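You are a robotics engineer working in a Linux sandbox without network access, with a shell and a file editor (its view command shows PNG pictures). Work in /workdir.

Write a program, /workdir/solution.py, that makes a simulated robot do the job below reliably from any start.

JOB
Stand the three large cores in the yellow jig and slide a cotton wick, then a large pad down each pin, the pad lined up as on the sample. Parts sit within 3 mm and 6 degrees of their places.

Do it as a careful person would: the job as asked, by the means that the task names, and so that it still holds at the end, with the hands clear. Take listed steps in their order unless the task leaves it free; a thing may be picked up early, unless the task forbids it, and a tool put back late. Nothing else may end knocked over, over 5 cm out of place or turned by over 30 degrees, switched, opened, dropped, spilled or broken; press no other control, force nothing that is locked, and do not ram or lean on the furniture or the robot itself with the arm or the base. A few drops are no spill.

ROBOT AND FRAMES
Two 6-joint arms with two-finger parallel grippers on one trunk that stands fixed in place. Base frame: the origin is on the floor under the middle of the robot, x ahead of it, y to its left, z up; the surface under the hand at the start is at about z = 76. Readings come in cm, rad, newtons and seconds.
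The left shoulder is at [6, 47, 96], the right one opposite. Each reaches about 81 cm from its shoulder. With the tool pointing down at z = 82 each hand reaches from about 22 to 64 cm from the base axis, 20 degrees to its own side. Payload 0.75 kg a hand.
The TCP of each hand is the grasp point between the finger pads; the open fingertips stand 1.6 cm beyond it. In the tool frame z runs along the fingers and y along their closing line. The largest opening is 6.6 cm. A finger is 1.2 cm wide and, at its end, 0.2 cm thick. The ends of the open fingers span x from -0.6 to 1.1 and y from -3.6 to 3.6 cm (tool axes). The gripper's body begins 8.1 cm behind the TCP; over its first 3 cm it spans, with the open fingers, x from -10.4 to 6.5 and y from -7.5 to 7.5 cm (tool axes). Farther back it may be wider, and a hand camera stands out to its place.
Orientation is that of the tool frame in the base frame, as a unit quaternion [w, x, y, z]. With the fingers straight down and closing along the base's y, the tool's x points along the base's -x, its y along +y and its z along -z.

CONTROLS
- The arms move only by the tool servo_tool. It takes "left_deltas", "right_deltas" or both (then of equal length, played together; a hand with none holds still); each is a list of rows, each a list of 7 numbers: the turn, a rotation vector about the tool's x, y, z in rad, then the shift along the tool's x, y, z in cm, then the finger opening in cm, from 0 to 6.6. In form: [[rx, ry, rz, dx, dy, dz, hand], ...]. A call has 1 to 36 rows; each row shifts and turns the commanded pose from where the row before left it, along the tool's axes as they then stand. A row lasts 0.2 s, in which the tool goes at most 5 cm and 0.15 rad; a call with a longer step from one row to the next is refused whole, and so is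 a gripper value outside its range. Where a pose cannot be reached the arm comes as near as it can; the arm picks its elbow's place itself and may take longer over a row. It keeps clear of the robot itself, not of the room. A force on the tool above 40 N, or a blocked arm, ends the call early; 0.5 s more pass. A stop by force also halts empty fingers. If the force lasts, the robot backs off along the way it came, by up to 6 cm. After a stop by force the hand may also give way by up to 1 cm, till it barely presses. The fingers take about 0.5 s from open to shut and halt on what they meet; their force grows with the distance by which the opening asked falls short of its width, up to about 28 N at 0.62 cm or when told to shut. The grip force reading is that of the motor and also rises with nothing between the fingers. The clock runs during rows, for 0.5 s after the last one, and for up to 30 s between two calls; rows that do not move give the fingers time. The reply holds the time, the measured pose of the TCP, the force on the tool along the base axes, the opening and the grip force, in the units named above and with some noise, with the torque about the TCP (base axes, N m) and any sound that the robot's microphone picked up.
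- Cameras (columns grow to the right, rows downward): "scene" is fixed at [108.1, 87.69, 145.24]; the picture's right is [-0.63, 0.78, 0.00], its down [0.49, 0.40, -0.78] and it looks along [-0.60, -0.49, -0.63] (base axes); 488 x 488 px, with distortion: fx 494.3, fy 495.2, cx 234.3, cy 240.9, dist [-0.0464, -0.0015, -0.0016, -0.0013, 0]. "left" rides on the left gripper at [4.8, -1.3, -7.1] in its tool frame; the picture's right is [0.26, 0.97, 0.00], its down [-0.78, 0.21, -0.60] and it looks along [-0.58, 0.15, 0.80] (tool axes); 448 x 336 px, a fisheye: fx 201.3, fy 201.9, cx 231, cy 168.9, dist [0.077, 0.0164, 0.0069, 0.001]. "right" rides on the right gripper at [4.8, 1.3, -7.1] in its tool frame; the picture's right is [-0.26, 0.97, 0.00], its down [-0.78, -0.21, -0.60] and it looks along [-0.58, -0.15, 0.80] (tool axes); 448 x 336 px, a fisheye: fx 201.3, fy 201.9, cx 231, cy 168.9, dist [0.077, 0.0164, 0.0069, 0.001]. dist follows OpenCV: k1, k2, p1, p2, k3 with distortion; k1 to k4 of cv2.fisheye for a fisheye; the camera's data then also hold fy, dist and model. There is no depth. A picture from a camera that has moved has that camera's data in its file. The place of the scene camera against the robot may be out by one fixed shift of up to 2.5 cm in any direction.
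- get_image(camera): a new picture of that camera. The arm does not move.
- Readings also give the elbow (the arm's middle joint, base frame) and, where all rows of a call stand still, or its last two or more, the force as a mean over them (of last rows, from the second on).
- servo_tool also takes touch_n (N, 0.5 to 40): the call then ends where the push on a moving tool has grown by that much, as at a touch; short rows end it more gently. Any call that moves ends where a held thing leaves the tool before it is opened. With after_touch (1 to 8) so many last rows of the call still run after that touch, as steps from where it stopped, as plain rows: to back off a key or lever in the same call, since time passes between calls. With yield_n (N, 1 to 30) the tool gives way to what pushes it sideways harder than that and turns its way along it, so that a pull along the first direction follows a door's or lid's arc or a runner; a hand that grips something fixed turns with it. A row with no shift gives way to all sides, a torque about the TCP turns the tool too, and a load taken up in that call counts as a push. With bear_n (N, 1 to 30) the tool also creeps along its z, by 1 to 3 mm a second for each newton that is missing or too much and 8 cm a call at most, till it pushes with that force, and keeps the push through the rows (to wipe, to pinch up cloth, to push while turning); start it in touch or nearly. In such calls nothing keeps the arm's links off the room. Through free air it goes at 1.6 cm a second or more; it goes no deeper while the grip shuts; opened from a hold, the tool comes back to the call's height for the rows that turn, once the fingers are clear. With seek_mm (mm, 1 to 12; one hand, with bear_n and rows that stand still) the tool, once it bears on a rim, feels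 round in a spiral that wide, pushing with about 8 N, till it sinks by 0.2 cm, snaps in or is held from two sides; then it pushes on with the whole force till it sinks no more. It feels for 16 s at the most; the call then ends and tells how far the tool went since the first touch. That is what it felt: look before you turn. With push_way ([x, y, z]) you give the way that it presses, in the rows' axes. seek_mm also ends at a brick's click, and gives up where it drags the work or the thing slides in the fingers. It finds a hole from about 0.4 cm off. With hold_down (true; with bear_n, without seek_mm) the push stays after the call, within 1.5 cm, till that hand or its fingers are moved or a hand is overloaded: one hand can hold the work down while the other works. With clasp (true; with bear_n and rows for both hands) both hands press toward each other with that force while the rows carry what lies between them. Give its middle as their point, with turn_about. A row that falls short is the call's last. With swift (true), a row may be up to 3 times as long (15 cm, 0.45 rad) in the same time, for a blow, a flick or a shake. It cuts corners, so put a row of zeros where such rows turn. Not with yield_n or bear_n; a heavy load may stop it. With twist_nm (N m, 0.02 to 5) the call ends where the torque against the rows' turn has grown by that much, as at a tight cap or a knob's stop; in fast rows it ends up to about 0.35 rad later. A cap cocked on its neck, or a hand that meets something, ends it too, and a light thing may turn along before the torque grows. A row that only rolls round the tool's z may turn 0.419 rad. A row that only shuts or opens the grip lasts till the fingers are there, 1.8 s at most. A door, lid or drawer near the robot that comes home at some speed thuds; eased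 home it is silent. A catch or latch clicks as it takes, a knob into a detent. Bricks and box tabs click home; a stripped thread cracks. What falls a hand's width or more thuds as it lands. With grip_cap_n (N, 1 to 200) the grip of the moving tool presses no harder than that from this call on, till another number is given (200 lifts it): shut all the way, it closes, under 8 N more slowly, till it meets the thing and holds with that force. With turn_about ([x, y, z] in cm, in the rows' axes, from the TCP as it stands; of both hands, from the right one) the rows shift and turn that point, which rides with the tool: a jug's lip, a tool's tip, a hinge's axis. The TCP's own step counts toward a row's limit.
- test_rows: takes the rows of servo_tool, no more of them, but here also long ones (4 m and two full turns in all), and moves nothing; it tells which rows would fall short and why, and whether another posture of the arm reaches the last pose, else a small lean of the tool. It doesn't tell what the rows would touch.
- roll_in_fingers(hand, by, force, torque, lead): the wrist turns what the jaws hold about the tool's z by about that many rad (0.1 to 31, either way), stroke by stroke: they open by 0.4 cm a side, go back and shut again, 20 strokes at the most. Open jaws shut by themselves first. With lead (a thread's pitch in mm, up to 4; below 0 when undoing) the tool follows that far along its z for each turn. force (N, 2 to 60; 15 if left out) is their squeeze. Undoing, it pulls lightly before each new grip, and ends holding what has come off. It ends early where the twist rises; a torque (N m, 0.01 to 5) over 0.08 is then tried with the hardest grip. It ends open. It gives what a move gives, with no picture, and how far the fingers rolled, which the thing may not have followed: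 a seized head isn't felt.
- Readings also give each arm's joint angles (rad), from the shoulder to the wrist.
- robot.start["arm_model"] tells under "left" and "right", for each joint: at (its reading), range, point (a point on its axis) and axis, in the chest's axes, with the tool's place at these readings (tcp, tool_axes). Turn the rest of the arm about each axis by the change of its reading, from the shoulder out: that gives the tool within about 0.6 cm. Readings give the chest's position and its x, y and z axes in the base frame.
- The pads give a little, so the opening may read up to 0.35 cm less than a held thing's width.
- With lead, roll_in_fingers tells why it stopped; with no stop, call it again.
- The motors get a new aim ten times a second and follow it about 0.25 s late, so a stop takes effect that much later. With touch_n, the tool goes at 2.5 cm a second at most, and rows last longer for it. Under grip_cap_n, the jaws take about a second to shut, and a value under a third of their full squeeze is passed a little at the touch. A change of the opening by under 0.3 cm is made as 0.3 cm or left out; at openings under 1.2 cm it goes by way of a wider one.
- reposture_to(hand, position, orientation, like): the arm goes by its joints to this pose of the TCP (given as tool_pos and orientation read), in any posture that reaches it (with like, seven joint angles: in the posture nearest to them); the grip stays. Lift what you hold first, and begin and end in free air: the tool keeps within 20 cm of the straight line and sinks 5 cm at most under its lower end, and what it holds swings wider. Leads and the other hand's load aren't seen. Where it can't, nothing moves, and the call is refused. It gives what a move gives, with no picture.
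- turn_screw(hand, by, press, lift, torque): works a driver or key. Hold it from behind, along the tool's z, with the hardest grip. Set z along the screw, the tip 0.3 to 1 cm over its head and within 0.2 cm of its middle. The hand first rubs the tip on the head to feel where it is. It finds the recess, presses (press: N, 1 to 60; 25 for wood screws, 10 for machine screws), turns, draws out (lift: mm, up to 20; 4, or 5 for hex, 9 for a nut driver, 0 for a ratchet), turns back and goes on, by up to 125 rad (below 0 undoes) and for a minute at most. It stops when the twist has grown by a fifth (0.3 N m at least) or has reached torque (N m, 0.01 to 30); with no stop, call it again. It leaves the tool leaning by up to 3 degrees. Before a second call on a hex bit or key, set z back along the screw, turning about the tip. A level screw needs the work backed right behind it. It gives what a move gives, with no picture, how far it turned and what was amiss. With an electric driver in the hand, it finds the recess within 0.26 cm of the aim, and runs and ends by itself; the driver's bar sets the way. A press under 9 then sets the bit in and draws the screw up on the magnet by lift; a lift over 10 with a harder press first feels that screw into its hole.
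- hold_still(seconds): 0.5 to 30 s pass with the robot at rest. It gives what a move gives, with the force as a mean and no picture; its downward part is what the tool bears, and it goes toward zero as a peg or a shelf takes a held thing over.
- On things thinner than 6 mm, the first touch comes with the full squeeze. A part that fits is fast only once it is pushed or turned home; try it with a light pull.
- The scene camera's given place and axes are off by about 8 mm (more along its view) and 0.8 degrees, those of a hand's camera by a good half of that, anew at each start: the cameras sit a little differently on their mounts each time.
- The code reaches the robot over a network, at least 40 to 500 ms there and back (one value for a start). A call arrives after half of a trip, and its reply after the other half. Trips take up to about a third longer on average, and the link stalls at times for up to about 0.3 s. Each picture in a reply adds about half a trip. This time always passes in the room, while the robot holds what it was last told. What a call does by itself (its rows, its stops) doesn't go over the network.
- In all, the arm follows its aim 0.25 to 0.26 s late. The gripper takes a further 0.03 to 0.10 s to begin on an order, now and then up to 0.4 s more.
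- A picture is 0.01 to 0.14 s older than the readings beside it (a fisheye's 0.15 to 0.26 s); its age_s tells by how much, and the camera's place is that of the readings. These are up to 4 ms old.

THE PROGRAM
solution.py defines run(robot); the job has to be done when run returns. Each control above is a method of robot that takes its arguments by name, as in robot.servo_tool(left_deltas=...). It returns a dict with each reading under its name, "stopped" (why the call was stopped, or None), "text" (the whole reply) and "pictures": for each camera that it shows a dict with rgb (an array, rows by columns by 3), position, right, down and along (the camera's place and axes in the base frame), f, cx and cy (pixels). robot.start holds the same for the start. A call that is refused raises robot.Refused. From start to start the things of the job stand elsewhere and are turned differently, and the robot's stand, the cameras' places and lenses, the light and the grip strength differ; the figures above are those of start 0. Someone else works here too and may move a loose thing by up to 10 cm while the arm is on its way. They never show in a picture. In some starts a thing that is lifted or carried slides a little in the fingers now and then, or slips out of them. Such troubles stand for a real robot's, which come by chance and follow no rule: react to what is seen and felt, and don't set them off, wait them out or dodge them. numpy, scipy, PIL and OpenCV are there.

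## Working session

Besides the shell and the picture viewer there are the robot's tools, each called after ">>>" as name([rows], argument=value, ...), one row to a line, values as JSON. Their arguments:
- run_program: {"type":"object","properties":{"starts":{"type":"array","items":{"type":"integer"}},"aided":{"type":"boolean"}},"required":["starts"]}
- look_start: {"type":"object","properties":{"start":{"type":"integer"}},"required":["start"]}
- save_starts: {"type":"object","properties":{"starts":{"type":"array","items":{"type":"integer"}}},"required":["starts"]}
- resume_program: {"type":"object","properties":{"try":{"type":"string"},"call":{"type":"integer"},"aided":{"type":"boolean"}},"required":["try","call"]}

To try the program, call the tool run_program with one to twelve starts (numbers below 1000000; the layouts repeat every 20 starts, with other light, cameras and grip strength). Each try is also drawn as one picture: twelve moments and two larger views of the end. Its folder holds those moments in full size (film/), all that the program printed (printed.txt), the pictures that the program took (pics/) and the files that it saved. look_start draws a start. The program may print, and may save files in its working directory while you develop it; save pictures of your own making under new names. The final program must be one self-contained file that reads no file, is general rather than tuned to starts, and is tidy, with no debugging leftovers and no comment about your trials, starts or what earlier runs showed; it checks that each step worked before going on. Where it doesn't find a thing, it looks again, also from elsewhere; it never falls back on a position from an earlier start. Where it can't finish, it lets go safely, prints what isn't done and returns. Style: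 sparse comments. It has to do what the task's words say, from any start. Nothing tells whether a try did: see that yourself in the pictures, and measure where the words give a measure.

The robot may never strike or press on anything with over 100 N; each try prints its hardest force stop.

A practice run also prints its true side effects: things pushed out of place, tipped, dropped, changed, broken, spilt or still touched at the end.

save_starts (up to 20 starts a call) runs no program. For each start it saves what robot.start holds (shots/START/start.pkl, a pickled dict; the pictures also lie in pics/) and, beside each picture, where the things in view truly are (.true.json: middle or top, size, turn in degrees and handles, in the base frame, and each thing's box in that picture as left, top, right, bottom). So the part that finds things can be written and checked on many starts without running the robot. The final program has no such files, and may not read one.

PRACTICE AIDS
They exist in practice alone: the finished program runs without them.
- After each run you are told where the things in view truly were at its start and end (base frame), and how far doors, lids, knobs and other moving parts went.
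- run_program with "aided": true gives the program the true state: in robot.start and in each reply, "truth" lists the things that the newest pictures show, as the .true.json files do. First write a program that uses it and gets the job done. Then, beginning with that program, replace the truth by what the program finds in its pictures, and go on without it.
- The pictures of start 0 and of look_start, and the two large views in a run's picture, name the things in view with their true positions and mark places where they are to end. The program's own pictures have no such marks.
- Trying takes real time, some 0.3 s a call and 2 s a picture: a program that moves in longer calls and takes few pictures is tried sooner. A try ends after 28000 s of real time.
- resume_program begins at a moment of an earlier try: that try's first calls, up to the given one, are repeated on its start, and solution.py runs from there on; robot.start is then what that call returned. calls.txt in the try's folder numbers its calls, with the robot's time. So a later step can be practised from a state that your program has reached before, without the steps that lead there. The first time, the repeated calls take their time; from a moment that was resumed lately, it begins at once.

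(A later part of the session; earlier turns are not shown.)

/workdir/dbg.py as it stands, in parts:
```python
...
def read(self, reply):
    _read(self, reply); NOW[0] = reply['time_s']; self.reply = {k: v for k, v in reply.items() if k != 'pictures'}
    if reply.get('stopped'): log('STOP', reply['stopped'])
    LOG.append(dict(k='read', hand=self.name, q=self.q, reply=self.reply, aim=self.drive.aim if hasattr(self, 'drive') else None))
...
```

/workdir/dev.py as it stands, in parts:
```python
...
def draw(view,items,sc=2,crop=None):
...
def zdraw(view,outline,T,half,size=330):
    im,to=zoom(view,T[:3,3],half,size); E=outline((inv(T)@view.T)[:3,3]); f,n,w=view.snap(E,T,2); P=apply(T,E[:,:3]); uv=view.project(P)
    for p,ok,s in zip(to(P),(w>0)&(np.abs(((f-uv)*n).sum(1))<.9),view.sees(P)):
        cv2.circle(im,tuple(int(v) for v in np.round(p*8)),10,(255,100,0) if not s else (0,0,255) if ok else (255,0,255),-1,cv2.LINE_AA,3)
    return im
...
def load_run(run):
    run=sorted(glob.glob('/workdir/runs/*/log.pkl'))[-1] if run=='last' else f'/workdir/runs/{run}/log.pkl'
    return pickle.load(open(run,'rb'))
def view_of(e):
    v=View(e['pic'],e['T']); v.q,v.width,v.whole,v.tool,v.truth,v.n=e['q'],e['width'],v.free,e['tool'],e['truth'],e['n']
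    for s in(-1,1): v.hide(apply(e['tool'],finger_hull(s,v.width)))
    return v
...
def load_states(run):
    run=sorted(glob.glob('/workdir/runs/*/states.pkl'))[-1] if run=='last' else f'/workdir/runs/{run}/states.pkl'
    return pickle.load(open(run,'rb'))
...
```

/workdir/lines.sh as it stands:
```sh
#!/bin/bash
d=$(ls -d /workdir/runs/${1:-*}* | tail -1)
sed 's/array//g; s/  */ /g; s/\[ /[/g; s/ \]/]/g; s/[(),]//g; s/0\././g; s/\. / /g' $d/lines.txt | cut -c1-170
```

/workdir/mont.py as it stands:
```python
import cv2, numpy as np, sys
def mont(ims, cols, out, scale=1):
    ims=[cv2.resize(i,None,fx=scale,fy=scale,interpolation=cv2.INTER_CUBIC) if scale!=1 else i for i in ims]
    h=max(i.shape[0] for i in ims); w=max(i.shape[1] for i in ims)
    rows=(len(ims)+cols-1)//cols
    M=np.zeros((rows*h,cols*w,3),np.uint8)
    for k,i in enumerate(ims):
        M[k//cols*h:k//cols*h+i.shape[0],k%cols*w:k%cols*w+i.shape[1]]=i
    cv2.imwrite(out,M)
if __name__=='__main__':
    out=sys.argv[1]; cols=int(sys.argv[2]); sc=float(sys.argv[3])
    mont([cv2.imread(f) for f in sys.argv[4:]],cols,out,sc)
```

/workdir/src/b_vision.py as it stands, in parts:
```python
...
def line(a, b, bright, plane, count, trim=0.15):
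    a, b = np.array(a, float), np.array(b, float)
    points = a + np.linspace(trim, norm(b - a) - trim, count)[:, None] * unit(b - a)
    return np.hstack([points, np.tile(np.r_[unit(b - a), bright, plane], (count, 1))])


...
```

```bash
cd /workdir; ./lines.sh 017_start0 | grep -v settle | awk '/MOVE pad/{f=1} f' | grep -v "^[0-9]* *track" | cut -c1-150 | head -150
```

```text
510 MOVE pad right [-16.6 -.3] 4.4 60t -6.5 
521 locate pad [79] sup .89 n 73 moved [- -.05 .05 1.3 .4 -.7] true [-.04 .12 -.16] 90 90 1
524 locate pad [79 80] sup .90 n 158 moved [ .01  1.6 .1 -.8] true [-.04 .07 -.12] 90 89 1
531 locate pad [79 80 81] sup .84 n 237 moved [ .03 -.02 .1 .2 .3] true [-.04 .04 -.1] 90 89 0
534 grip 3.33 1.0 [3.5 2.9 -.9]
535 STOP stopped in row 1 right hand: the held thing left the tool; the commanded pose is now the measured one
539 slid sup .72 n 57 [.13 .02 -.08 -7.4 2.3 4.3]
539 in hand [.2 .01 .91] [.07 .01 .03 -7.2 .5 4.1] [-.07 -.05 -.05] 90 89 -1
539 vantage 2.5 .0 .86
546 in hand [.21 -.01 .91] [.08 -.01 .03 -3.9 1.2 2.9] [-.04 -.04 .19] 1 1 -1
546 vantage 2.5 2.0 1.14
549 in hand [.21 -.01 .91] [.09 -.01 .03 -4.7 1.3 3.4] [-.12   .16] 0 1 0
549 locate core [83 84] sup .80 n 122 moved [-.04 -.06 .13 .3 -.2 -.] true [.01 -.04 -.24] 0 1 0
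554 in hand [.21 -.01 .91] [.08 -.01 .03 -4.7 1.3 3.4] [-.04 -.01 .14] 1 1 0
554 over [.03 -.04 .32 -.2 .1 .1]
557 in hand [.22 - .9] [.1 - .02 -5.4 1.4 3.7] [  -.05 .18] 1 0 1
557 dipped [ .01 -1.01  -.2 -.8] [2.7 1.2 -1.6]
561 down 2.4 [-.06 .05 2.48  - -.2] [1.1 .8 -.5] 4.12 .1
563 down 1.2 [.1 .01 1.58 .4 -.4 -.2] [3.4 3.5 -.5] 4.14 .5
565 down -.15 [.03 -.02 .06  -.2 -.] [1.4 .4 -.8] 4.14 .7
569 locate pad [87] sup .79 n 73 moved [-.05 -.06 -.24 .7 -1.3 -21.6] true [.04 .02 .09] 0 1 -1
569 misfit [.08 -.24 1.59 21.6]
569 TROUBLE a pad does not sit right yet
569 CHECKPOINT 267 cpu 67
569 MOVE pad right [- -6.6] 4.4 35d -6.6 ADJUST
579 locate pad [88] sup .92 n 66 moved [-.1 .19 .12 -1.5 -1.2 -.2] true [.15 -.17 -.03] 0 2 -1
582 locate pad [88 89] sup .88 n 132 moved [-.06 .17 .07 -1.3 -.9 .2] true [.11 -.15 .02] 0 2 -2
587 locate pad [88 89 90] sup .85 n 186 moved [.03 -.01 -.02 .2  .7] true [.07 -.14 .04] 0 2 -2
589 grip 3.86 3.2 [6.4 7.6 .7]
598 down -.15 [-.01 .02 .12  -.3 .] [-2.1 -4.2 -.1] 4.17 .6
602 locate pad [91] sup .83 n 63 moved [-.05 .05 -.2 -.1 -.9 -1.7] true [.05 -.09 .05] 0 0 -1
602 misfit [.07 -.2 .92 1.71]
602 CHECKPOINT 284 cpu 69
602 MOVE pad left [-18.5 8.8] 4.4 125d 6.6 
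614 locate pad [92] sup .99 n 85 moved [-.08 -.06 -.09 -.3 .8 -.7] true [.01 .05 -.15] 90 90 0
616 locate pad [92 93] sup .96 n 170 moved [-.05 -.05 -.11 -.1 .9 -1.] true [-.02 .04 -.14] 90 90 0
620 locate pad [92 93 94] sup .94 n 249 moved [.02  -.01 .3 - .3] true [-.04 .04 -.13] 90 90 0
622 grip 3.42 2.7 [-2.1 4.1 .4]
625 in hand [.21 -.01 1.05] [-.07 -.01 .01 -2 .6 1.3] [.04 .03 -.08] 90 89 0
625 vantage 2.5 2.0 1.14
634 in hand [.19 - 1.1] [-.09 - .07 -1.1 .2 .6] [-.02 .01 .09] 179 1 0
634 vantage 2.5 .0 .9
636 in hand [.19 - 1.11] [-.09 - .07 -1.1 .2 .6] [-.05 .02 .03] 180 1 0
636 locate core [96 97] sup .86 n 123 moved [-.04 - .11 .4 -.4 .5] true [.04   -.22] 0 0 1
641 in hand [.18 - 1.12] [-.1 - .08 -.8 .3 .3] [-.08 .08 .08] 180 0 0
641 over [.02 -.08 .5 -.1 -.1 -.2]
644 in hand [.19 - 1.12] [-.09 - .08 -1.2 .3 .6] [-.01 .03 .] 179 1 0
644 dipped [-.06 -.01 -1.32 .4 .1 -.7] [.1 .8 -2.9]
648 down 2.4 [.07 -.12 2.28 - .1 -.1] [5.2 -8.6 -2.7] 4.12 .9
650 down 1.2 [-.09 -.03 .9 .3 .2 -.1] [-.7 1.2 -2.1] 4.12 .8
652 down -.15 [-.03 .07 -.1 .2 .1 .1] [-1.2 2.3 -1.1] 4.12 .5
656 locate pad [100] sup .84 n 73 moved [-.09 .07 -.17 .2 -1.4 8.9] true [.03 .04 .04] 180 1 0
656 misfit [.11 -.17 1.33 8.89]
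656 TROUBLE a pad does not sit right yet
656 CHECKPOINT 310 cpu 75
656 MOVE pad left [-.1 6.7] 4.4 45t 6.6 ADJUST
660 locate pad [101] sup .80 n 81 moved [-.05 -.01 .09 -2 1.6 -2.8] true [.08 .06 -.05] 180 2 2
663 locate pad [101 102] sup .79 n 149 moved [.04 .04 .01 -.1 .5 .2] true [-.02 .01 .02] 180 1 0
666 locate pad [101 102 103] sup .72 n 221 moved [-.01 -.01  .2 -.1 -.4] true [-  .01 .02] 180 1 0
669 grip 3.84 3.3 [-2.2 3.1 -.1]
672 STOP stopped in row 1 left hand: the held thing left the tool; the commanded pose is now the measured one
678 down -.15 [-.01 -.03 .11 .1 -.1 -.3] [2.5 -3.5 .] 4.17 1.0
682 locate pad [104] sup .83 n 75 moved [-.11 -.03 -.1 -.4 .8 3.6] true [.14 .04 -.04] 180 1 0
682 misfit [.11 -.1 .87 3.57]
682 TROUBLE a pad does not sit right yet
682 CHECKPOINT 326 cpu 77
682 MOVE pad left [-.1 6.6] 4.4 50d 6.6 ADJUST
690 locate pad [105] sup .69 n 62 moved [-.34 -.09 .01 .2 -1.1 -1.4] true [.48 .12 -.05] 180 0 1
693 locate pad [105 106] sup .80 n 126 moved [-.08 -.02 -.05 -.2 -2 -3.] true [.23 .06 .01] 180 1 3
698 locate pad [105 106 107] sup .78 n 170 moved [.06 .03 - .2 .4 1.5] true [.17 .03 .02] 180 1 2
700 STOP stopped in row 3 left hand: the held thing left the tool; the commanded pose is now the measured one
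700 grip 3.81 3.4 [.2 -.4 .2]
706 down -.15 [.08 -.07 .13 -.1 -.2 -.2] [1.8 -1.7 -1.5] 4.14 .8
710 locate pad [108] sup .91 n 53 moved [- -.07 -.17 -.2 -.6 2.] true [.14 -.02 .03] 180 0 2
710 misfit [.07 -.17 .64 2.02]
710 CHECKPOINT 340 cpu 79
710 MOVE pad right [-14.2 -16.2] 4.4 70d .1 
727 locate pad [109] sup .83 n 58 moved [.08 .01 .1 -.4 .1 -.1] true [-.12 -.09 -.24] 90 88 0
730 locate pad [109 110] sup .77 n 116 moved [.05 -.02 .08 .4 .3 -.1] true [-.08 -.06 -.22] 90 89 0
733 locate pad [109 110 111] sup .69 n 177 moved [-.01 -.05 -.02 -1.2 .7 -.3] true [-.07 -.01 -.2] 90 88 0
736 grip 3.33 3.7 [1.1 .8 .]
739 in hand [.46 - .9] [.01 -  5.3 .6 1.8] [-.09 .04 -.22] 90 87 0
739 vantage -3.0 3.0 .67
746 slid sup .73 n 48 [-.02  -.02 -.9 -2.3 .8]
746 in hand [.45 - .9] [-.01 - .01 5.3 .8 2.1] [.09 .07 .2] 178 1 -1
746 vantage .0 3.0 .95
750 slid sup .78 n 49 [-.05  .06 .7 1.6 .9]
750 in hand [.43  .91] [-.02  .02 6 1.2 2.4] [.1  .05 .19] 177 1 0
750 locate core [113 114] sup .89 n 82 moved [-.02 -.02 -.07 .2 .3 -.1] true [.01 -.05 .02] 0 1 -1
756 in hand [.41 .01 .94] [-.05 .01 .04 2.7 .7 1.8] [.06 -.02 .18] 177 1 -3
756 over [.12 .08 .34 .2 -.1 3.3]
759 slid sup .69 n 49 [-.02 -.01 .07 -.2 1.1 -.6]
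759 in hand [.41 .01 .95] [-.04 .01 .05 -.5 .5 .5] [.09 -.06 .19] 178 1 -6
759 dipped [.08 .01 -1.18 -.3 .1 3.6] [-.6 -1.1 -.5]
765 down 2.4 [.12 .08 2.54 - -.1 .1] [.2 -.5 -.4] 4.12 .0
767 down 1.2 [.13 .12 1.8 -.1 -.4 .2] [-2.9 -4.7 2.2] 4.12 .1
770 down 1.2 [.16 .1 1.48 .1 -.2 .2] [1.5 2.9 -1.4] 4.14 .1
773 down -.15 [.25 .1 .35 .3 -.5 -.] [.1 -1.3 .5] 4.14 .9
777 locate pad [117] sup .79 n 58 moved [-.06 .06 -.05 -.1 -.1 -1.2] true [.04 -.01 .15] 180 1 -16
777 misfit [.09 -.05 .15 1.23]
777 CHECKPOINT 370 cpu 91
787 locate pad [118 119] sup .79 n 107 moved [.05 .04 -.25 -.8 -2.3 -4.4] true [-.05 -.08 .1] 0 2 1
787 INSPECT [.06 -.25 2.47 4.39]
804 locate pad [120 121] sup .82 n 145 moved [.03 .09 -.01 -1 -1.4 -18.8] true [-.05 -.04 .1] 180 1 1
804 INSPECT [.1 -.01 1.61 18.85]
804 TROUBLE a pad has shifted on its pin
```

```bash
cd /workdir; ls runs/017_start0 runs/017_start0/film; ls start0/pics; cat start0/pics/000_scene.json | head -c 600
```

```text
runs/017_start0:
calls.txt
film
film.png
lines.txt
log.pkl
pics
printed.txt
solution.py
states.pkl

runs/017_start0/film:
00_0s.png
01_40s.png
02_86s.png
03_123s.png
04_162s.png
05_207s.png
06_265s.png
07_335s.png
08_415s.png
09_549s.png
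10_675s.png
11_804s.png
000_left.json
000_left.png
000_right.json
000_right.png
000_scene.json
000_scene.png
{"position": [108.1, 87.69, 145.24], "right": [-0.6307, 0.776, 0.0], "down": [0.489, 0.3975, -0.7764], "along": [-0.6025, -0.4897, -0.6302], "f": 494.3, "cx": 234.3, "cy": 240.9, "fy": 495.2, "dist": [-0.0464, -0.0015, -0.0016, -0.0013, 0], "model": "radial", "age_s": 0.093}
```

```bash
cd /workdir; export OMP_NUM_THREADS=1; cat > t1.py <<'E'
exec(open('dev.py').read())
L=load_run('017_start0')
for e in L:
    if e['k']=='read' and 555<e['reply']['time_s']<570:
        r=e['reply']; print(r['time_s'],[(t['centre'],t['yaw'],t.get('tilt')) for t in r.get('truth') or [] if t['name']=='large pad' and t['centre'][2]>80], r['right_gripper_width'],r['right_finger_force'])
E
python3 t1.py; for s in 1 2 4 5 6; do echo == $s; ./lines.sh 017_start$s | grep -E "MOVE|TROUBLE|misfit|INSPECT" | cut -c1-100; done
```

```text
556.6 [([53.5, -8.6, 86.9], 90.0, 1)] 3.33 3.8
558.4 [([53.5, -8.6, 83.0], 72.0, 0)] 4.12 0.1
560.6 [([53.5, -8.6, 83.0], 72.0, 0)] 4.12 0.1
562.7 [([53.5, -8.6, 82.9], 71.0, 0)] 4.14 0.5
565.0 [([53.5, -8.6, 82.9], 67.0, 0)] 4.14 0.7
566.5 [([53.5, -8.6, 83.0], 67.0, 0)] 5.74 0.1
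569.0 [([53.5, -8.6, 83.0], 67.0, 0)] 5.74 0.1
== 1
69 MOVE core left [-.3 29.3] 4.4 55d 6.6 
110 TROUBLE a core is not where it was
122 MOVE core left [-7.1 37.7] 4.4 35t 6.6 
174 misfit [.1 .11 .58 .09]
174 MOVE core left [-12.2 1.3] 4.4 100t [-16 9.] 
210 MOVE core right [-15.9 8.9] 4.4 55t -6.6 
244 TROUBLE the core has left the fingers
398 MOVE core right [-16.3 13.9] 4.4 125d [-16 -12.] 
452 MOVE core right [-16 -11.7] 4.4 50d -6.6 
500 misfit [.05 -.07 .85 2.48]
500 MOVE core left [-12.4 17.9] 4.4 75t [-16 12.] 
548 MOVE core right [-16 12.1] 4.4 50d .0 
598 misfit [.02 -.01 .64 .08]
598 MOVE wick left [-1.5 -.9] .8 32d 6.5 
655 misfit [.05 -.05 .22 .18]
655 MOVE wick right [-1.5 -8.1] .8 25d -6.6 
707 misfit [.06 -.05 .37 .46]
707 MOVE wick right [-1.5 -4.5] .8 25d -.0 
806 misfit [.09 -.02 .62 .34]
806 MOVE pad right [1.8 -17.2] 4.4 115t -6.6 
865 misfit [.02 .05 .36 2.8]
865 MOVE pad right [-7.2 -22.] 4.4 45t .0 
890 TROUBLE the pad cannot be fitted as it is held
906 MOVE pad right [-7.2 -24.1] 4.4 45t .0 
956 misfit [.2 -.24 3.2 .29]
956 MOVE pad left [-11.2 4.3] 4.4 115d 6.6 
1019 misfit [.09 -.06 1.9 13.85]
1019 TROUBLE a pad does not sit right yet
1019 TROUBLE a pad cannot be taken hold of to put it right
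== 2
70 MOVE core right [-9.2 1.9] 4.4 90d [-7 -15.] 
126 MOVE core right [-7 -15.1] 4.4 50t -6.6 
177 misfit [.06 .1 .12 .04]
177 MOVE core left [-11.8 19.3] 4.4 90d [-13 15.] 
219 MOVE core right [-13 15.] 4.4 55d .0 
279 misfit [.04  .37 .11]
279 MOVE core left [-8 29.] 4.4 85d [-13 15.] 
318 MOVE core right [-13 15.] 4.4 55d 6.6 
372 misfit [.03 .02 .15 1.64]
372 MOVE wick right [-1.5 -8.1] .8 25d -6.5 
426 misfit [.09 -.47 .36 .2]
426 MOVE wick right [-1.5 -4.5] .8 25d .0 
476 misfit [.03 -.01 .91 .3]
476 MOVE wick right [-1.5 -.9] .8 25d 6.6 
533 misfit [.07 -.06 .24 .15]
533 MOVE pad right [-16.4 -16.9] 4.4 50t -6.5 
609 misfit [.04 -.27 .59 1.29]
609 TROUBLE a pad does not sit right yet
609 MOVE pad right [ -6.7] 4.4 55d -6.6 ADJUST
636 misfit [.13 -.26 1.54 1.75]
636 MOVE pad right [7.5 -16.] 4.4 140d 6.6 
724 misfit [.13 -.35 .65 4.71]
724 TROUBLE a pad does not sit right yet
724 MOVE pad right [-.1 6.6] 4.4 25d 6.6 ADJUST
750 misfit [.06 -.26 1.2 4.49]
750 TROUBLE a pad does not sit right yet
750 MOVE pad right [- 6.6] 4.4 30t 6.6 ADJUST
778 misfit [.05 -.38 1.7 1.56]
778 MOVE pad right [-11.6 4.1] 4.4 120t -.0 
847 misfit [.08 -.01 1.13 .05]
856 INSPECT [.11 -.26 2.33 4.04]
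875 INSPECT [.12 -.06 1.55 8.54]
875 TROUBLE a pad has shifted on its pin
875 MOVE pad right [-.1 .] 4.4 40t -.1 ADJUST
914 misfit [.1 -.1 2.07 .5]
925 INSPECT [.13 -.28 1.72 4.87]
925 TROUBLE a pad has shifted on its pin
== 4
71 MOVE core left [-13.3 24.2] 4.4 55d 6.6 
123 TROUBLE there is no free way for the left arm
143 MOVE core left [-12.8 23.8] 4.4 60d 6.6 
184 misfit [.08 .01 1.09 .82]
184 MOVE core left [-9.5 5.3] 4.4 110d [-13 6.] 
216 MOVE core right [-13 5.] 4.4 55t -6.6 
229 TROUBLE a core is not where it was
247 MOVE core left [-13.5 1.8] 4.4 70d [-16 9.] 
278 MOVE core right [-15.8 9.1] 4.4 55t -6.6 
324 misfit [.16 .07 .07 .74]
324 MOVE core left [-9.1 17.3] 4.4 95d [-13 9.] 
337 TROUBLE a core is not where it was
349 MOVE core right [-12 5.9] 4.4 50t .0 
370 TROUBLE the core cannot be fitted as it is held
391 MOVE core right [-15.8 -14.9] 4.4 50t .0 
429 misfit [.1 .11 .22 .04]
429 MOVE wick left [-1.5 -.9] .8 32d 6.6 
490 misfit [.11 -.45 .25 .03]
490 MOVE wick right [-1.5 -8.1] .8 25d -6.5 
540 misfit [.04 .01 .78 .18]
540 MOVE wick right [-1.5 -4.5] .8 25d .1 
584 misfit [.09 -.05 .1 .16]
584 MOVE pad right [-11.2 -21.4] 4.4 55d -6.5 
638 misfit [.08 -.1 1.53 7.02]
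638 TROUBLE a pad does not sit right yet
== 5
71 MOVE core left [-9.4 9.8] 4.4 55d .0 
132 misfit [.08 .01 .64 1.63]
132 MOVE core left [-6.9 31.4] 4.4 55t 6.6 
183 misfit [.15 .08 .32 .08]
183 MOVE core left [-12.5 18.] 4.4 90d [-13 18.] 
193 TROUBLE a core is not where it was
206 MOVE core left [-8.6 11.8] 4.4 95d [-1 12.] 
236 MOVE core left [-9.9 12.] 4.4 40t -6.6 
246 TROUBLE a core is not where it was
259 MOVE core left [-1 12.1] 4.4 45t -6.6 
313 misfit [.01 .1 .13 .39]
313 MOVE wick left [-1.5 -8.1] .8 25d -6.6 
368 misfit [.06 .07 .12 .08]
368 MOVE wick left [-1.5 -4.5] .8 25d -.1 
413 misfit [.03 .07 .16 .26]
413 MOVE wick left [-1.5 -.9] .8 25d 6.5 
461 misfit [.03 -.03 .49 .09]
461 MOVE pad right [-5.3 -21.5] 4.4 40t -6.5 
514 misfit [.11 -.2 1.39 8.86]
514 TROUBLE a pad does not sit right yet
514 MOVE pad right [- -6.6] 4.4 30d -6.7 ADJUST
545 misfit [.14 -.1 1.19 .81]
545 MOVE pad right [-15.9 -15.8] 4.4 85d [-16 -15.] 
578 MOVE pad left [-16 -14.9] 4.4 40t 6.6 
642 misfit [.05 -.11 2.14 3.18]
642 MOVE pad right [-15.9 -25.1] 4.4 85d [-16 -18.] 
685 MOVE pad left [-15.9 -17.9] 4.4 120t -.0 
707 TROUBLE a pad was missed by the fingers
711 MOVE pad left [-15.9 -18.] 4.4 120t -.0 
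725 TROUBLE the pad cannot be fitted as it is held
== 6
67 MOVE core left [-1.9 8.8] 4.4 105d [-1 9.] 
120 MOVE core right [-9.9 9.1] 4.4 50t -6.6 
168 misfit [.06 .04 .26 .23]
168 MOVE core left [-12.5 2.3] 4.4 90d [-1 9.] 
205 MOVE core right [-1 8.9] 4.4 55d .0 
254 misfit [.04  .9 .4]
254 MOVE core left [-4.8 28.3] 4.4 90d [-4 3.] 
290 MOVE core left [-4.1 3.] 4.4 50t 6.6 
336 misfit [.1 .03 .18 .41]
336 MOVE wick left [-1.5 -4.5] .8 32d -.0 
383 misfit [.05 -.12 .13 .27]
383 MOVE wick left [-1.5 -.9] .8 25d 6.5 
429 misfit [.11 -.41 .36 .02]
429 MOVE wick right [-1.5 -8.1] .8 25d -6.6 
479 misfit [.03 -.05 .2 .01]
479 MOVE pad right [-7.8 -2.2] 4.4 45t -6.5 
528 misfit [.13 -.09 .38 .82]
528 MOVE pad right [-16.1 1.] 4.4 55t .1 
551 TROUBLE the pad cannot be fitted as it is held
569 MOVE pad right [-16.3 2.9] 4.4 55t .1 
620 misfit [.01 -.24 2.14 14.19]
620 TROUBLE a pad does not sit right yet
620 TROUBLE a pad cannot be taken hold of to put it right
620 TROUBLE a pad cannot be taken hold of to put it right
620 TROUBLE a pad cannot be taken hold of to put it right
```

```bash
cd /workdir; export OMP_NUM_THREADS=1; ls runs; cat > t1.py <<'E'
exec(open('dev.py').read())
import re
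for run in sys.argv[1:]:
    L=load_run(run); print('==',run); last=None; line=''
    for e in L:
        if e['k']=='read':
            r=e['reply']; h=e['hand']
            S=load_states(run) if last is None else S; O=S[min(S)]['origin']; last=1
            job=None
            p=[t for t in r.get('truth') or [] if t['name']=='large pad' and 80<t['centre'][2]<88.3 and abs(t['centre'][0]-O[0])<.6]
            tcp=np.array(r[h+'_tool_pos'])
            p=[t for t in p if norm(np.array(t['centre'])-tcp)<5.5]
            if p:
                t=min(p,key=lambda t:norm(np.array(t['centre'])-tcp)); s='z%.1f y%d w%.2f f%.1f'%(t['centre'][2],t['yaw']%180,r[h+'_gripper_width'],r[h+'_finger_force'])
                key=s.split(' f')[0]
                if not line: line='%d: '%r['time_s']
                if key not in line[-28:]: line+=s+' | '
            elif line: print(line); line=''
    print(line)
E
python3 t1.py 017_start{1,2,4,5,6}
```

```text
002_start3
003_start3
004_start3
004_start6
005_start3
006_start3
007_start3
008_start3
009_start3
010_start8
011_start8
012_start8
013_start8
014_start8
015_start10
015_start15
015_start3
016_start10
016_start15
017_start0
017_start1
017_start2
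017_start4
017_start5
017_start6
== 017_start1
848: z88.1 y86 w3.28 f4.0 | z86.5 y84 w3.28 f3.4 | z83.0 y94 w4.18 f0.0 | z82.9 y94 w4.19 f0.5 | z82.9 y93 w4.18 f0.7 | z83.0 y93 w5.68 f0.2 | 
943: z86.8 y90 w3.37 f3.1 | z83.0 y84 w4.17 f0.0 | z83.0 y90 w4.18 f0.1 | z83.0 y91 w4.01 f1.2 | z83.0 y91 w5.70 f0.2 | 
1000: z88.0 y90 w3.25 f3.7 | z86.5 y90 w3.25 f4.1 | z83.0 y99 w4.15 f0.0 | z82.9 y98 w4.21 f0.7 | z82.9 y100 w4.14 f0.7 | z82.9 y102 w4.12 f0.0 | z82.9 y105 w4.15 f1.6 | z83.0 y105 w5.74 f0.0 | 
== 017_start2
573: z88.1 y90 w3.34 f3.3 | z88.2 y90 w3.34 f3.5 | z86.8 y91 w3.34 f3.1 | z86.8 y90 w3.34 f3.5 | z83.0 y100 w4.13 f0.0 | z82.7 y100 w4.13 f0.1 | z82.3 y100 w4.13 f0.1 | z82.9 y100 w5.75 f0.1 | 
620: z83.0 y100 w5.75 f0.1 | z83.1 y100 w3.72 f20.6 | z83.4 y86 w3.71 f20.5 | z82.9 y85 w4.11 f1.6 | z83.0 y85 w4.08 f1.2 | z83.0 y85 w5.67 f0.1 | 
681: z88.1 y93 w3.34 f3.3 | 
691: z86.6 y91 w3.34 f3.5 | z86.5 y92 w3.34 f3.2 | z83.0 y90 w4.13 f0.0 | z82.6 y90 w4.15 f0.7 | z82.4 y89 w4.16 f0.3 | z82.5 y89 w4.16 f0.4 | z82.5 y88 w4.19 f1.0 | z82.5 y87 w4.19 f0.9 | z82.5 y88 w4.19 f0.6 | z82.6 y87 w4.19 f0.7 | z82.5 y87 w4.19 f1.2 | z82.9 y85 w5.68 f0.1 | 
735: z83.0 y85 w5.68 f0.0 | z83.0 y85 w3.87 f5.2 | z83.5 y85 w3.86 f2.4 | z83.0 y85 w4.19 f0.2 | z82.9 y84 w4.19 f0.2 | z83.0 y84 w5.69 f0.1 | 
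761: z83.0 y84 w5.69 f0.0 | z83.1 y85 w3.83 f3.4 | z83.5 y90 w3.83 f2.9 | z83.5 y90 w3.82 f2.9 | z82.9 y91 w4.13 f0.7 | z83.0 y91 w5.75 f0.0 | 
810: z88.2 y89 w3.37 f3.4 | z86.6 y88 w3.37 f2.9 | z86.3 y88 w3.37 f2.7 | z85.4 y86 w4.03 f19.9 | 
822: z85.4 y85 w3.98 f18.7 | 
829: z83.0 y98 w3.96 f0.1 | z82.6 y98 w3.96 f0.1 | z82.3 y98 w3.98 f0.5 | z82.9 y98 w5.68 f0.1 | 
893: z83.0 y98 w5.72 f0.0 | z83.0 y97 w3.87 f5.2 | z83.3 y90 w3.87 f5.1 | z82.9 y89 w4.20 f1.1 | z83.0 y88 w4.13 f1.3 | z83.0 y88 w5.73 f0.1 | 

== 017_start4
615: z88.2 y85 w3.28 f3.9 | z88.0 y85 w3.28 f3.1 | z86.4 y86 w3.28 f3.1 | z86.3 y89 w3.28 f3.8 | z85.3 y87 w4.03 f27.1 | 
628: z83.0 y103 w4.14 f0.0 | z82.9 y103 w4.14 f0.1 | z83.0 y105 w4.17 f0.2 | z82.9 y109 w4.17 f0.9 | z83.0 y109 w5.66 f0.0 | 
== 017_start5
496: z88.1 y90 w3.34 f3.0 | z88.2 y90 w3.34 f2.9 | z86.6 y90 w3.34 f3.0 | z85.2 y93 w4.19 f0.7 | z83.9 y93 w4.19 f0.7 | z83.2 y94 w4.19 f0.7 | z83.0 y98 w4.12 f0.7 | z83.0 y98 w5.73 f0.1 | 
524: z83.0 y98 w5.73 f0.1 | z83.0 y98 w3.89 f6.1 | z83.1 y87 w3.89 f6.1 | z83.0 y86 w4.15 f0.2 | z83.0 y86 w5.65 f0.0 | 
621: z88.1 y90 w3.31 f3.2 | 
623: z88.1 y90 w3.31 f3.1 | 
628: z86.9 y90 w3.31 f3.3 | z86.6 y90 w3.31 f3.1 | z85.3 y86 w4.14 f0.0 | z84.5 y87 w4.14 f0.4 | z83.2 y87 w4.14 f0.7 | z83.0 y84 w4.14 f0.9 | z83.0 y84 w5.74 f0.0 | 

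== 017_start6
516: z86.7 y90 w3.32 f3.8 | z84.5 y89 w4.16 f0.3 | z83.4 y90 w4.16 f0.5 | z82.9 y89 w4.16 f0.0 | z83.0 y89 w5.76 f0.0 | 
608: z86.7 y90 w3.38 f3.4 | z83.0 y95 w4.18 f0.1 | z82.9 y102 w4.18 f0.7 | z82.9 y104 w4.18 f1.1 | z83.0 y104 w5.68 f0.0 | 
```

```bash
cd /workdir; export OMP_NUM_THREADS=1; python3 t1.py 014_start8 015_start{3,10,15} 016_start{10,15} 2>&1 | cut -c1-420; grep -n "grip(" runs/016_start10/solution.py | head -20
```

```text
== 014_start8

== 015_start3

== 015_start10

== 015_start15

== 016_start10

== 016_start15
302: z88.2 y89 w3.85 f1.4 | z87.9 y89 w3.85 f1.9 | z86.5 y89 w3.85 f1.5 | z86.3 y89 w3.85 f1.1 | z85.7 y89 w3.85 f1.4 | z85.2 y88 w3.85 f0.9 | z84.4 y88 w3.85 f1.2 | z83.0 y87 w5.74 f0.1 | 
516: z86.9 y91 w3.81 f1.0 | z86.7 y91 w3.81 f1.2 | z85.9 y90 w3.81 f1.4 | z85.8 y86 w3.81 f1.3 | z85.3 y78 w3.85 f2.2 | z83.0 y74 w5.71 f0.0 | 
537: z83.0 y74 w5.71 f0.0 | z83.2 y74 w3.88 f3.8 | z83.0 y88 w3.88 f2.7 | z83.0 y88 w5.67 f0.0 | 
644:    def grip(self, opening, **limits):
1170:        hand.grip(0, grip_cap_n=part.kind.force)
1184:        hand.grip(self.move.grip.opening)
1312:            hand.grip(self.move.grip.opening)
1343:            hand.grip(**k); v = hand.picture()
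1345:    hand.grip(grip.width - 0.5, grip_cap_n=12)
```

```bash
cd /workdir; export OMP_NUM_THREADS=1; cat > ends.py <<'E'
exec(open('dev.py').read())
for d in sorted(glob.glob('/workdir/runs/%s*'%sys.argv[1])):
    run=os.path.basename(d); L=load_run(run); S=load_states(run); O=S[min(S)]['origin']; seen={}
    for e in L:
        for t in (e.get('truth') if e['k']=='pic' else e['reply'].get('truth') if e['k']=='read' else None) or []:
            p=np.array(t['centre'])-O
            if abs(p[0])<.7 and abs(p[1])<7.5 and t['name'] in('large core','cotton wick','large pad') and p[2]<7.6: seen[t['name'],round(p[1]/6.6)]=(p,t)
    print(run, ' | '.join('%s %d: %.1f %.1f z%.1f y%d t%s'%(n.split()[1],k,p[0],p[1]-6.6*k,p[2],t['yaw']%180,t.get('tilt')) for (n,k),(p,t) in sorted(seen.items()) if 'wick' not in n))
E
python3 ends.py 017; for s in 1 4 5; do echo == $s;  ./lines.sh 017_start$s | grep -v "settle\|track" | grep -B4 -A6 "not where it was" | cut -c1-140; done
```

```text
017_start0 core -1: 0.0 0.0 z5.2 y90 t0 | core 0: 0.0 0.0 z5.2 y90 t0 | core 1: 0.0 0.0 z5.2 y90 t0 | pad -1: 0.0 0.0 z7.0 y87 t0 | pad 0: 0.0 0.1 z7.0 y73 t180 | pad 1: 0.1 -0.1 z7.0 y93 t180
017_start1 core -1: 0.0 0.0 z5.2 y90 t0 | core 0: 0.0 0.0 z5.2 y90 t0 | core 1: 0.0 0.0 z5.2 y91 t0 | pad -1: 0.0 0.0 z7.0 y93 t180 | pad 0: 0.0 0.0 z7.0 y91 t0 | pad 1: 0.0 0.1 z7.0 y105 t180
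017_start2 core -1: 0.0 -0.0 z5.2 y90 t0 | core 0: 0.0 0.0 z5.2 y91 t0 | core 1: 0.0 0.0 z5.2 y90 t0 | pad -1: 0.0 0.1 z7.0 y85 t0 | pad 0: 0.0 0.0 z7.0 y88 t0 | pad 1: 0.0 0.0 z7.0 y91 t0
017_start4 core -1: 0.0 0.0 z5.2 y90 t0 | core 0: 0.0 0.0 z5.2 y90 t0 | core 1: 0.0 0.0 z5.2 y90 t0 | pad -1: -0.1 0.0 z7.0 y109 t0
017_start5 core -1: 0.0 0.0 z5.2 y90 t0 | core 0: 0.0 0.0 z5.2 y90 t0 | core 1: 0.0 0.0 z5.2 y90 t0 | pad -1: 0.0 0.0 z7.0 y86 t180 | pad 1: 0.1 -0.1 z7.0 y84 t0
017_start6 core -1: 0.0 0.0 z5.2 y90 t0 | core 0: 0.0 0.0 z5.2 y92 t0 | core 1: 0.0 -0.1 z5.2 y90 t0 | pad -1: 0.0 0.0 z7.0 y89 t0 | pad 0: 0.0 0.0 z7.0 y104 t0
== 1
69 pad [.95 [1.7 -17.2] [.15 -.03 -.04] 90 89 0 .93 [-7.2 -22.] [-.03 -.03 -.07] 90 89 0 .88 [-11.2 4.4] [-  -.02 -.14] 90 90 0]
69 CHECKPOINT 27 cpu 38
69 MOVE core left [-.3 29.3] 4.4 55d 6.6 
110 locate core [12] sup .00 n 107 moved [ -   - -.] true [-6.69 8.51 -.09] 85 83 68
110 TROUBLE a core is not where it was
122 spot [9.25 1.25] .72
122 spot [-6 34.75] .69
122 core [.95 [-7.1 37.7] [.06 .07 .2] 85 86 0]
122 CHECKPOINT 38 cpu 42
122 MOVE core left [-7.1 37.7] 4.4 35t 6.6 
133 locate core [17] sup .99 n 87 moved [.08 .04 .19 -.5 .3 -.6] true [-.02 .03 .01] 85 86 1
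== 4
216 locate core [32] sup .58 n 52 moved [-.04 -.99 .08 -.2 .5 -12.3] true [.44 .49 .57] 89 84 -1
216 CHECKPOINT 85 cpu 62
216 MOVE core right [-13 5.] 4.4 55t -6.6 
229 locate core [33] sup .48 n 69 moved [1.89 .92 .1 1.2 -.4 -.2] true [-1.45 -.42 .47] 89 85 0
229 TROUBLE a core is not where it was
247 locate pad [35 37] sup .97 n 128 moved [-.13 .16 .15 1.3 .6 .1] true [.09 -.21 -.29] 90 89 -1
247 locate pad [34 36] sup .83 n 138 moved [.15 -.04 .01 1.5 .5 1.3] true [-.05 -  -.] 90 89 -2
247 locate pad [34] sup .87 n 87 moved [.06 -.06 -.01 1.4 -.9 -.2] true [-.03 .05 -.03] 90 89 1
247 spot [-9.75 6.25] .73
247 spot [-15.25 12.] .59
247 core [.88 [-13.5 1.8] [-.07 -.02 -.07] 85 85 0]
--
324 misfit [.16 .07 .07 .74]
324 CHECKPOINT 135 cpu 74
324 MOVE core left [-9.1 17.3] 4.4 95d [-13 9.] 
337 locate core [51] sup .05 n 94 moved [.27 .24 -.04 -.1 -.2 6.2] true [-3.18 -11.67 -.01] 85 86 25
337 TROUBLE a core is not where it was
349 spot [-1.75 8.] .59
349 core [.99 [-12  5.9] [-.02 .04 -.03] 85 85 0]
349 CHECKPOINT 146 cpu 79
349 MOVE core right [-12 5.9] 4.4 50t .0 
360 locate core [56] sup .88 n 96 moved [.12 -.03 .09 -.3 .2 -.3] true [-.14 .07 -.12] 85 85 0
362 locate core [56 57] sup .75 n 189 moved [.15 .04 .04 .1 -.1 -.3] true [-.17   -.06] 85 85 0
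== 5
183 misfit [.15 .08 .32 .08]
183 CHECKPOINT 74 cpu 30
183 MOVE core left [-12.5 18.] 4.4 90d [-13 18.] 
193 locate core [28] sup .28 n 94 moved [-.68 -2.36 -.01 .2 .2 -16.3] true [4.54 -3.79 .03] 85 86 12
193 TROUBLE a core is not where it was
206 spot [-11.25 12.5] .73
206 core [.9 [-8.6 11.8] [.01 .07 .03] 85 86 0]
206 CHECKPOINT 84 cpu 35
206 MOVE core left [-8.6 11.8] 4.4 95d [-1 12.] 
212 locate core [33] sup .86 n 94 moved [-.05 .01 .02 .2 -.1 -.] true [.05 .06 .01] 85 86 0
214 locate core [33 34] sup .86 n 187 moved [-.04 .01 .04 - -.1 .] true [.04 .06 -.01] 85 85 0
--
236 locate core [37] sup .92 n 93 moved [.12 .02 .05 .2 .4 -.1] true [.08 .08 .] 85 85 0
236 CHECKPOINT 99 cpu 39
236 MOVE core left [-9.9 12.] 4.4 40t -6.6 
246 locate core [38] sup .38 n 91 moved [.37  -.01 -.5 1 -5.5] true [-.29 .07 .01] 85 84 6
246 TROUBLE a core is not where it was
259 spot [-9 14.75] .67
259 spot [6 15.5] .55
259 spot [8 8.] .51
259 spot [13.25 -.75] .5
259 spot [12.25 8.25] .5
259 spot [8.5 -.5] .48
```

```bash
cd /workdir; export OMP_NUM_THREADS=1; ./lines.sh 017_start4 | grep -v "settle" | awk '$1>=71 && $1<=145' | cut -c1-140;  ./lines.sh 017_start4 | grep -v "settle" | awk '$1>=184 && $1<=216' | cut -c1-140; ./lines.sh 017_start4 | grep -v "settle" | awk '$1>=360 && $1<=392' | cut -c1-140; echo; ./lines.sh 017_start1 | grep -v "settle" | awk '$1>=210 && $1<=398' | cut -c1-140 | grep -v spot | head -40
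cat > t2.py <<'E'
exec(open('dev.py').read())
ims=[]
for run,ns in (('017_start4',(31,32,33)),('017_start5',(37,38))):
    L=load_run(run); P={e['n']:e for e in L if e['k']=='pic'}
    for n in ns:
        notes=[e for e in L if e['k']=='note' and e['views'][-1]==n]
        v=view_of(P[n]); ims.append(draw(v,[(core_outline,notes[0]['T'])] if notes else [],sc=1))
cv2.imwrite('o.png',np.vstack([np.hstack(ims[:3]),np.hstack(ims[3:]+[0*ims[0]])]))
E
python3 t2.py
```

```text
71 spot [-11.5 5.5] .69
71 spot [-11.25 17.5] .65
71 spot [-15.25 23.75] .63
71 spot [19.25 -2.75] .62
71 spot [-4.5 41.] .46
71 spot [-12.5 -27.5] .37
71 spot [-4.75 44.25] .36
71 spot [15.75 -5.75] .33
71 spot [19.25 -24.] .31
71 spot [15.75 -11.] .3
71 spot [13 3.75] .26
71 spot [22.25 6.5] .26
71 spot [-3.5 6.] .26
71 spot [7.5 7.5] .25
71 spot [-17.5 -31.25] .24
71 spot [-2 -2.5] .24
71 core [.97 [-13.3 24.2] [-.08 -.03 -.02] 85 85 0 .92 [-9.1 17.3] [-.11 -.03 -.05] 85 86 0 .71 [-9.5 5.3] [-.05 .02 -.06] 85 86 -1]
71 spot [-11 -2.75] .71
71 spot [-3 -12.] .63
71 spot [-1.5 .75] .58
71 spot [-1.5 -9.25] .54
71 spot [6.75 -18.] .52
71 spot [11.75 8.5] .43
71 spot [9.5 -11.75] .43
71 spot [2.25 -33.] .41
71 spot [9 16.75] .4
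71 spot [.5 35.25] .4
71 spot [8.75 31.] .39
71 spot [-7.25 44.75] .35
71 spot [5 -32.75] .35
71 spot [-.75 11.5] .34
71 spot [-1.5 -6.] .33
71 spot [22.25 4.] .32
71 pad [.98 [-11.1 -21.5] [-.04 -.05 -.14] 90 89 -1 .8 [7  -17.3] [.1  -.04 .] 90 89 0 .8 [-2.7 -12.8] [.02 -.01 -.04] 90 90 1]
71 CHECKPOINT 30 cpu 46
71 MOVE core left [-13.3 24.2] 4.4 55d 6.6 
112 locate core [14] sup .99 n 107 moved [.11 -.1  -.7 .7 .5] true [-.19 .07 -.02] 85 86 0
115 locate core [14 15] sup .97 n 214 moved [.09 -.09 .01 -1 .8 .5] true [-.16 .06 -.03] 85 86 0
118 locate core [14 15 16] sup .92 n 321 moved [.03 - .02 -.5 - -.] true [-.19 .06 -.05] 85 86 0
120 grip 4.34 23.6 [2.3 -1.5 -.2]
123 track 17 sup .90 n 90 4.34 23.8
123 in hand [.22 -.01 .82] [.06 -.01 -.04 2.2 -.2 3.1] [-.16 -.03 -.01] 86 86 -1
123 vantage -3.0 3.0 .81
123 TROUBLE there is no free way for the left arm
135 track 18 sup .92 n 90 4.34 23.8
135 in hand [.22 -.01 .81] [.06 -.01 -.04 1.8 -.4 2.9] [-.08 .13 -.04] 85 85 0
143 locate core [19] sup .88 n 107 moved [.18 -.15 .06 .3 .4 -.1] true [-.08 .05 -.01] 85 85 0
143 CHECKPOINT 48 cpu 53
143 MOVE core left [-12.8 23.8] 4.4 60d 6.6 
184 locate core [27] sup .92 n 75 moved [.08 .01 .01 .1 1.1 .8] true [-.08 -.01 -.06] 0 1 0
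184 misfit [.08 .01 1.09 .82]
184 CHECKPOINT 70 cpu 57
184 MOVE core left [-9.5 5.3] 4.4 110d [-13 6.] 
190 locate core [28] sup .82 n 56 moved [.02 -.02 - - -.4 -1.5] true [-.07 -.05 -.05] 85 86 0
193 locate core [28 29] sup .83 n 111 moved [-.03 -.04 .04 .1 -.2 -1.5] true [-.02 -.04 -.09] 85 86 0
196 locate core [28 29 30] sup .81 n 164 moved [-.01  .01 -.1  -.1] true [-.01 -.04 -.1] 85 86 0
198 grip 4.34 22.8 [-2.5 3 -.5]
208 track 31 sup .93 n 42 4.31 21.3
208 in hand [.1 -.03 1.02] [.09 -.03 .1 6.3 .6 -1.3] [-.1  .09 -.12] 86 86 0
216 locate core [32] sup .58 n 52 moved [-.04 -.99 .08 -.2 .5 -12.3] true [.44 .49 .57] 89 84 -1
216 CHECKPOINT 85 cpu 62
216 MOVE core right [-13 5.] 4.4 55t -6.6 
360 locate core [56] sup .88 n 96 moved [.12 -.03 .09 -.3 .2 -.3] true [-.14 .07 -.12] 85 85 0
362 locate core [56 57] sup .75 n 189 moved [.15 .04 .04 .1 -.1 -.3] true [-.17   -.06] 85 85 0
365 locate core [56 57 58] sup .63 n 276 moved [-.05 .01 .04 -.1 - .2] true [-.13 -.01 -.1] 85 85 0
367 grip 4.34 24.3 [3 6.2 .2]
370 track 59 sup .68 n 72 4.31 22.4
370 slid sup .76 n 72 [.13 -.01 -.22 -5.8 .9 6.3]
370 in hand [.42 -.02 .79] [-.02 -.02 -.02 -5.8 .7 5.9] [-.23 -.05 -.13] 85 85 0
370 TROUBLE the core cannot be fitted as it is held
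382 track 60 sup .64 n 72 4.31 22.5
382 slid sup .50 n 54 [-.19 .03 .26 1.2 6.7 .1]
382 in hand [.44 -.02 .77] [-.01 -.02 -.03 -5.4 .9 5.8] [.15 -.15 -.09] 84 84 0
391 locate core [61] sup .71 n 93 moved [.2 .09 .01 -.1 .6 -.1] true [.2  -.09 .04] 85 85 0
391 CHECKPOINT 164 cpu 83
391 MOVE core right [-15.8 -14.9] 4.4 50t .0 

210 locate core [29] sup .98 n 101 moved [.13 -.07 .09  .1 .2] true [.07 .07 -.04] 85 85 0
210 CHECKPOINT 77 cpu 51
210 MOVE core right [-15.9 8.9] 4.4 55t -6.6 
222 locate core [30] sup .80 n 96 moved [.15 .06 .04 .6 -.1 .1] true [-.08 .01 -.08] 85 86 0
225 locate core [30 31] sup .76 n 192 moved [.17 .08 .05 .6 -.1 .2] true [-.1  -  -.09] 85 86 0
228 locate core [30 31 32] sup .73 n 284 moved [.01 .02 -.01  .1 -.] true [-.1  -.02 -.07] 85 86 0
230 grip 4.35 23.1 [-2.3 -4.5 .7]
234 track 33 sup .53 n 78 4.35 23.0
234 slid sup .54 n 78 [-.06 -.01 .06 .3 -.1 -.2]
234 in hand [.45 - .83] [-.03 - .01 .4  -.1] [-.02 -.03 -.13] 86 86 1
234 vantage .0 3.0 .66
237 STOP stopped in row 5 right hand: the held thing left the tool; the commanded pose is now the measured one
244 TROUBLE the core has left the fingers
270 locate core [37 35] sup .78 n 150 moved [-.06 .01 -.05 .4 -1 -.6] true [-.01 -.06 -.02] 85 85 0
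270 locate pad [38] sup .99 n 74 moved [-.1 .05 -.05 .5 .3 -.4] true [.25 -.08 .01] 90 89 0
270 locate pad [37] sup .98 n 86 moved [-.13 -.17 .05 -1 - -.9] true [.11 .14 -.12] 90 90 1
270 locate pad [38 37 36] sup .86 n 185 moved [-.07 -.04 -.13 1.2 .6 .2] true [.07 .02 -.01] 90 89 0
270 core []
314 locate core [40 41 39] sup .96 n 244 moved [.05 -.02 .09 -.4 1.6 .3] true [-.06 -.03 -.11] 85 87 0
314 locate pad [46 45 44] sup .96 n 233 moved [.11 -.11 - -.1 -.5 .1] true [.15 .03 .01] 90 89 0
314 locate pad [43] sup .78 n 64 moved [.06 .31 -.06 2.2 .5 1.8] true [.05 -.17 -.06] 90 88 -1
314 locate pad [39 44 43] sup .83 n 217 moved [.05 .03 .09 .5  -.2] true [.02 -.01 -.1] 90 88 0
314 core []
398 locate core [59 56 57] sup .91 n 247 moved [-.02 .03 .02 -.2  -.] true [-.04 -.06 -.13] 85 87 0
398 locate pad [54 53 51] sup .94 n 220 moved [.03 .03 -.02 -.5 .5 -.2] true [.12 -.01 .03] 90 90 0
398 locate pad [50 47 48] sup .90 n 168 moved [.03 -.14 .06 -.3 .2 -.6] true [.02 -.03 -.12] 90 88 0
398 locate pad [49 56] sup .90 n 161 moved [.07 -.07 -.06 -1.7 -.6 -.] true [-.05 .05 -.05] 90 90 0
398 core [.69 [-16.3 13.9] [-.13   .2] 81 80 1]
398 CHECKPOINT 156 cpu 107
398 MOVE core right [-16.3 13.9] 4.4 125d [-16 -12.] 
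```

View /workdir/o.png

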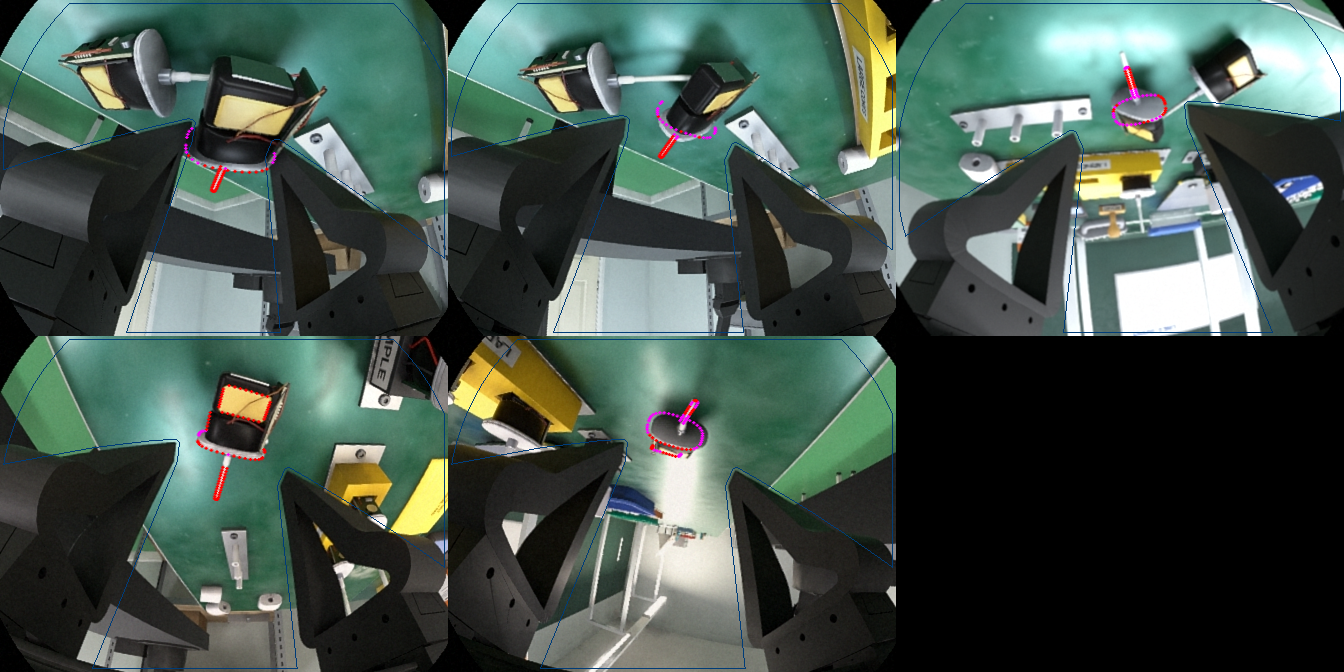

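```bash
cd /workdir; export OMP_NUM_THREADS=1; cat > t2.py <<'E'
exec(open('dev.py').read())
ims=[]
for run,ns in (('017_start4',(58,59,60)),('017_start5',(38,)),('017_start1',(32,33))):
    L=load_run(run); P={e['n']:e for e in L if e['k']=='pic'}
    for n in ns:
        notes=[e for e in L if e['k']=='note' and e['views'][-1]==n]
        v=view_of(P[n]); ims.append(zdraw(v,core_outline,notes[0]['T'],4.5,420))
cv2.imwrite('o.png',np.vstack([np.hstack(ims[:3]),np.hstack(ims[3:])]))
E
python3 t2.py
```

```text
(no output)
```

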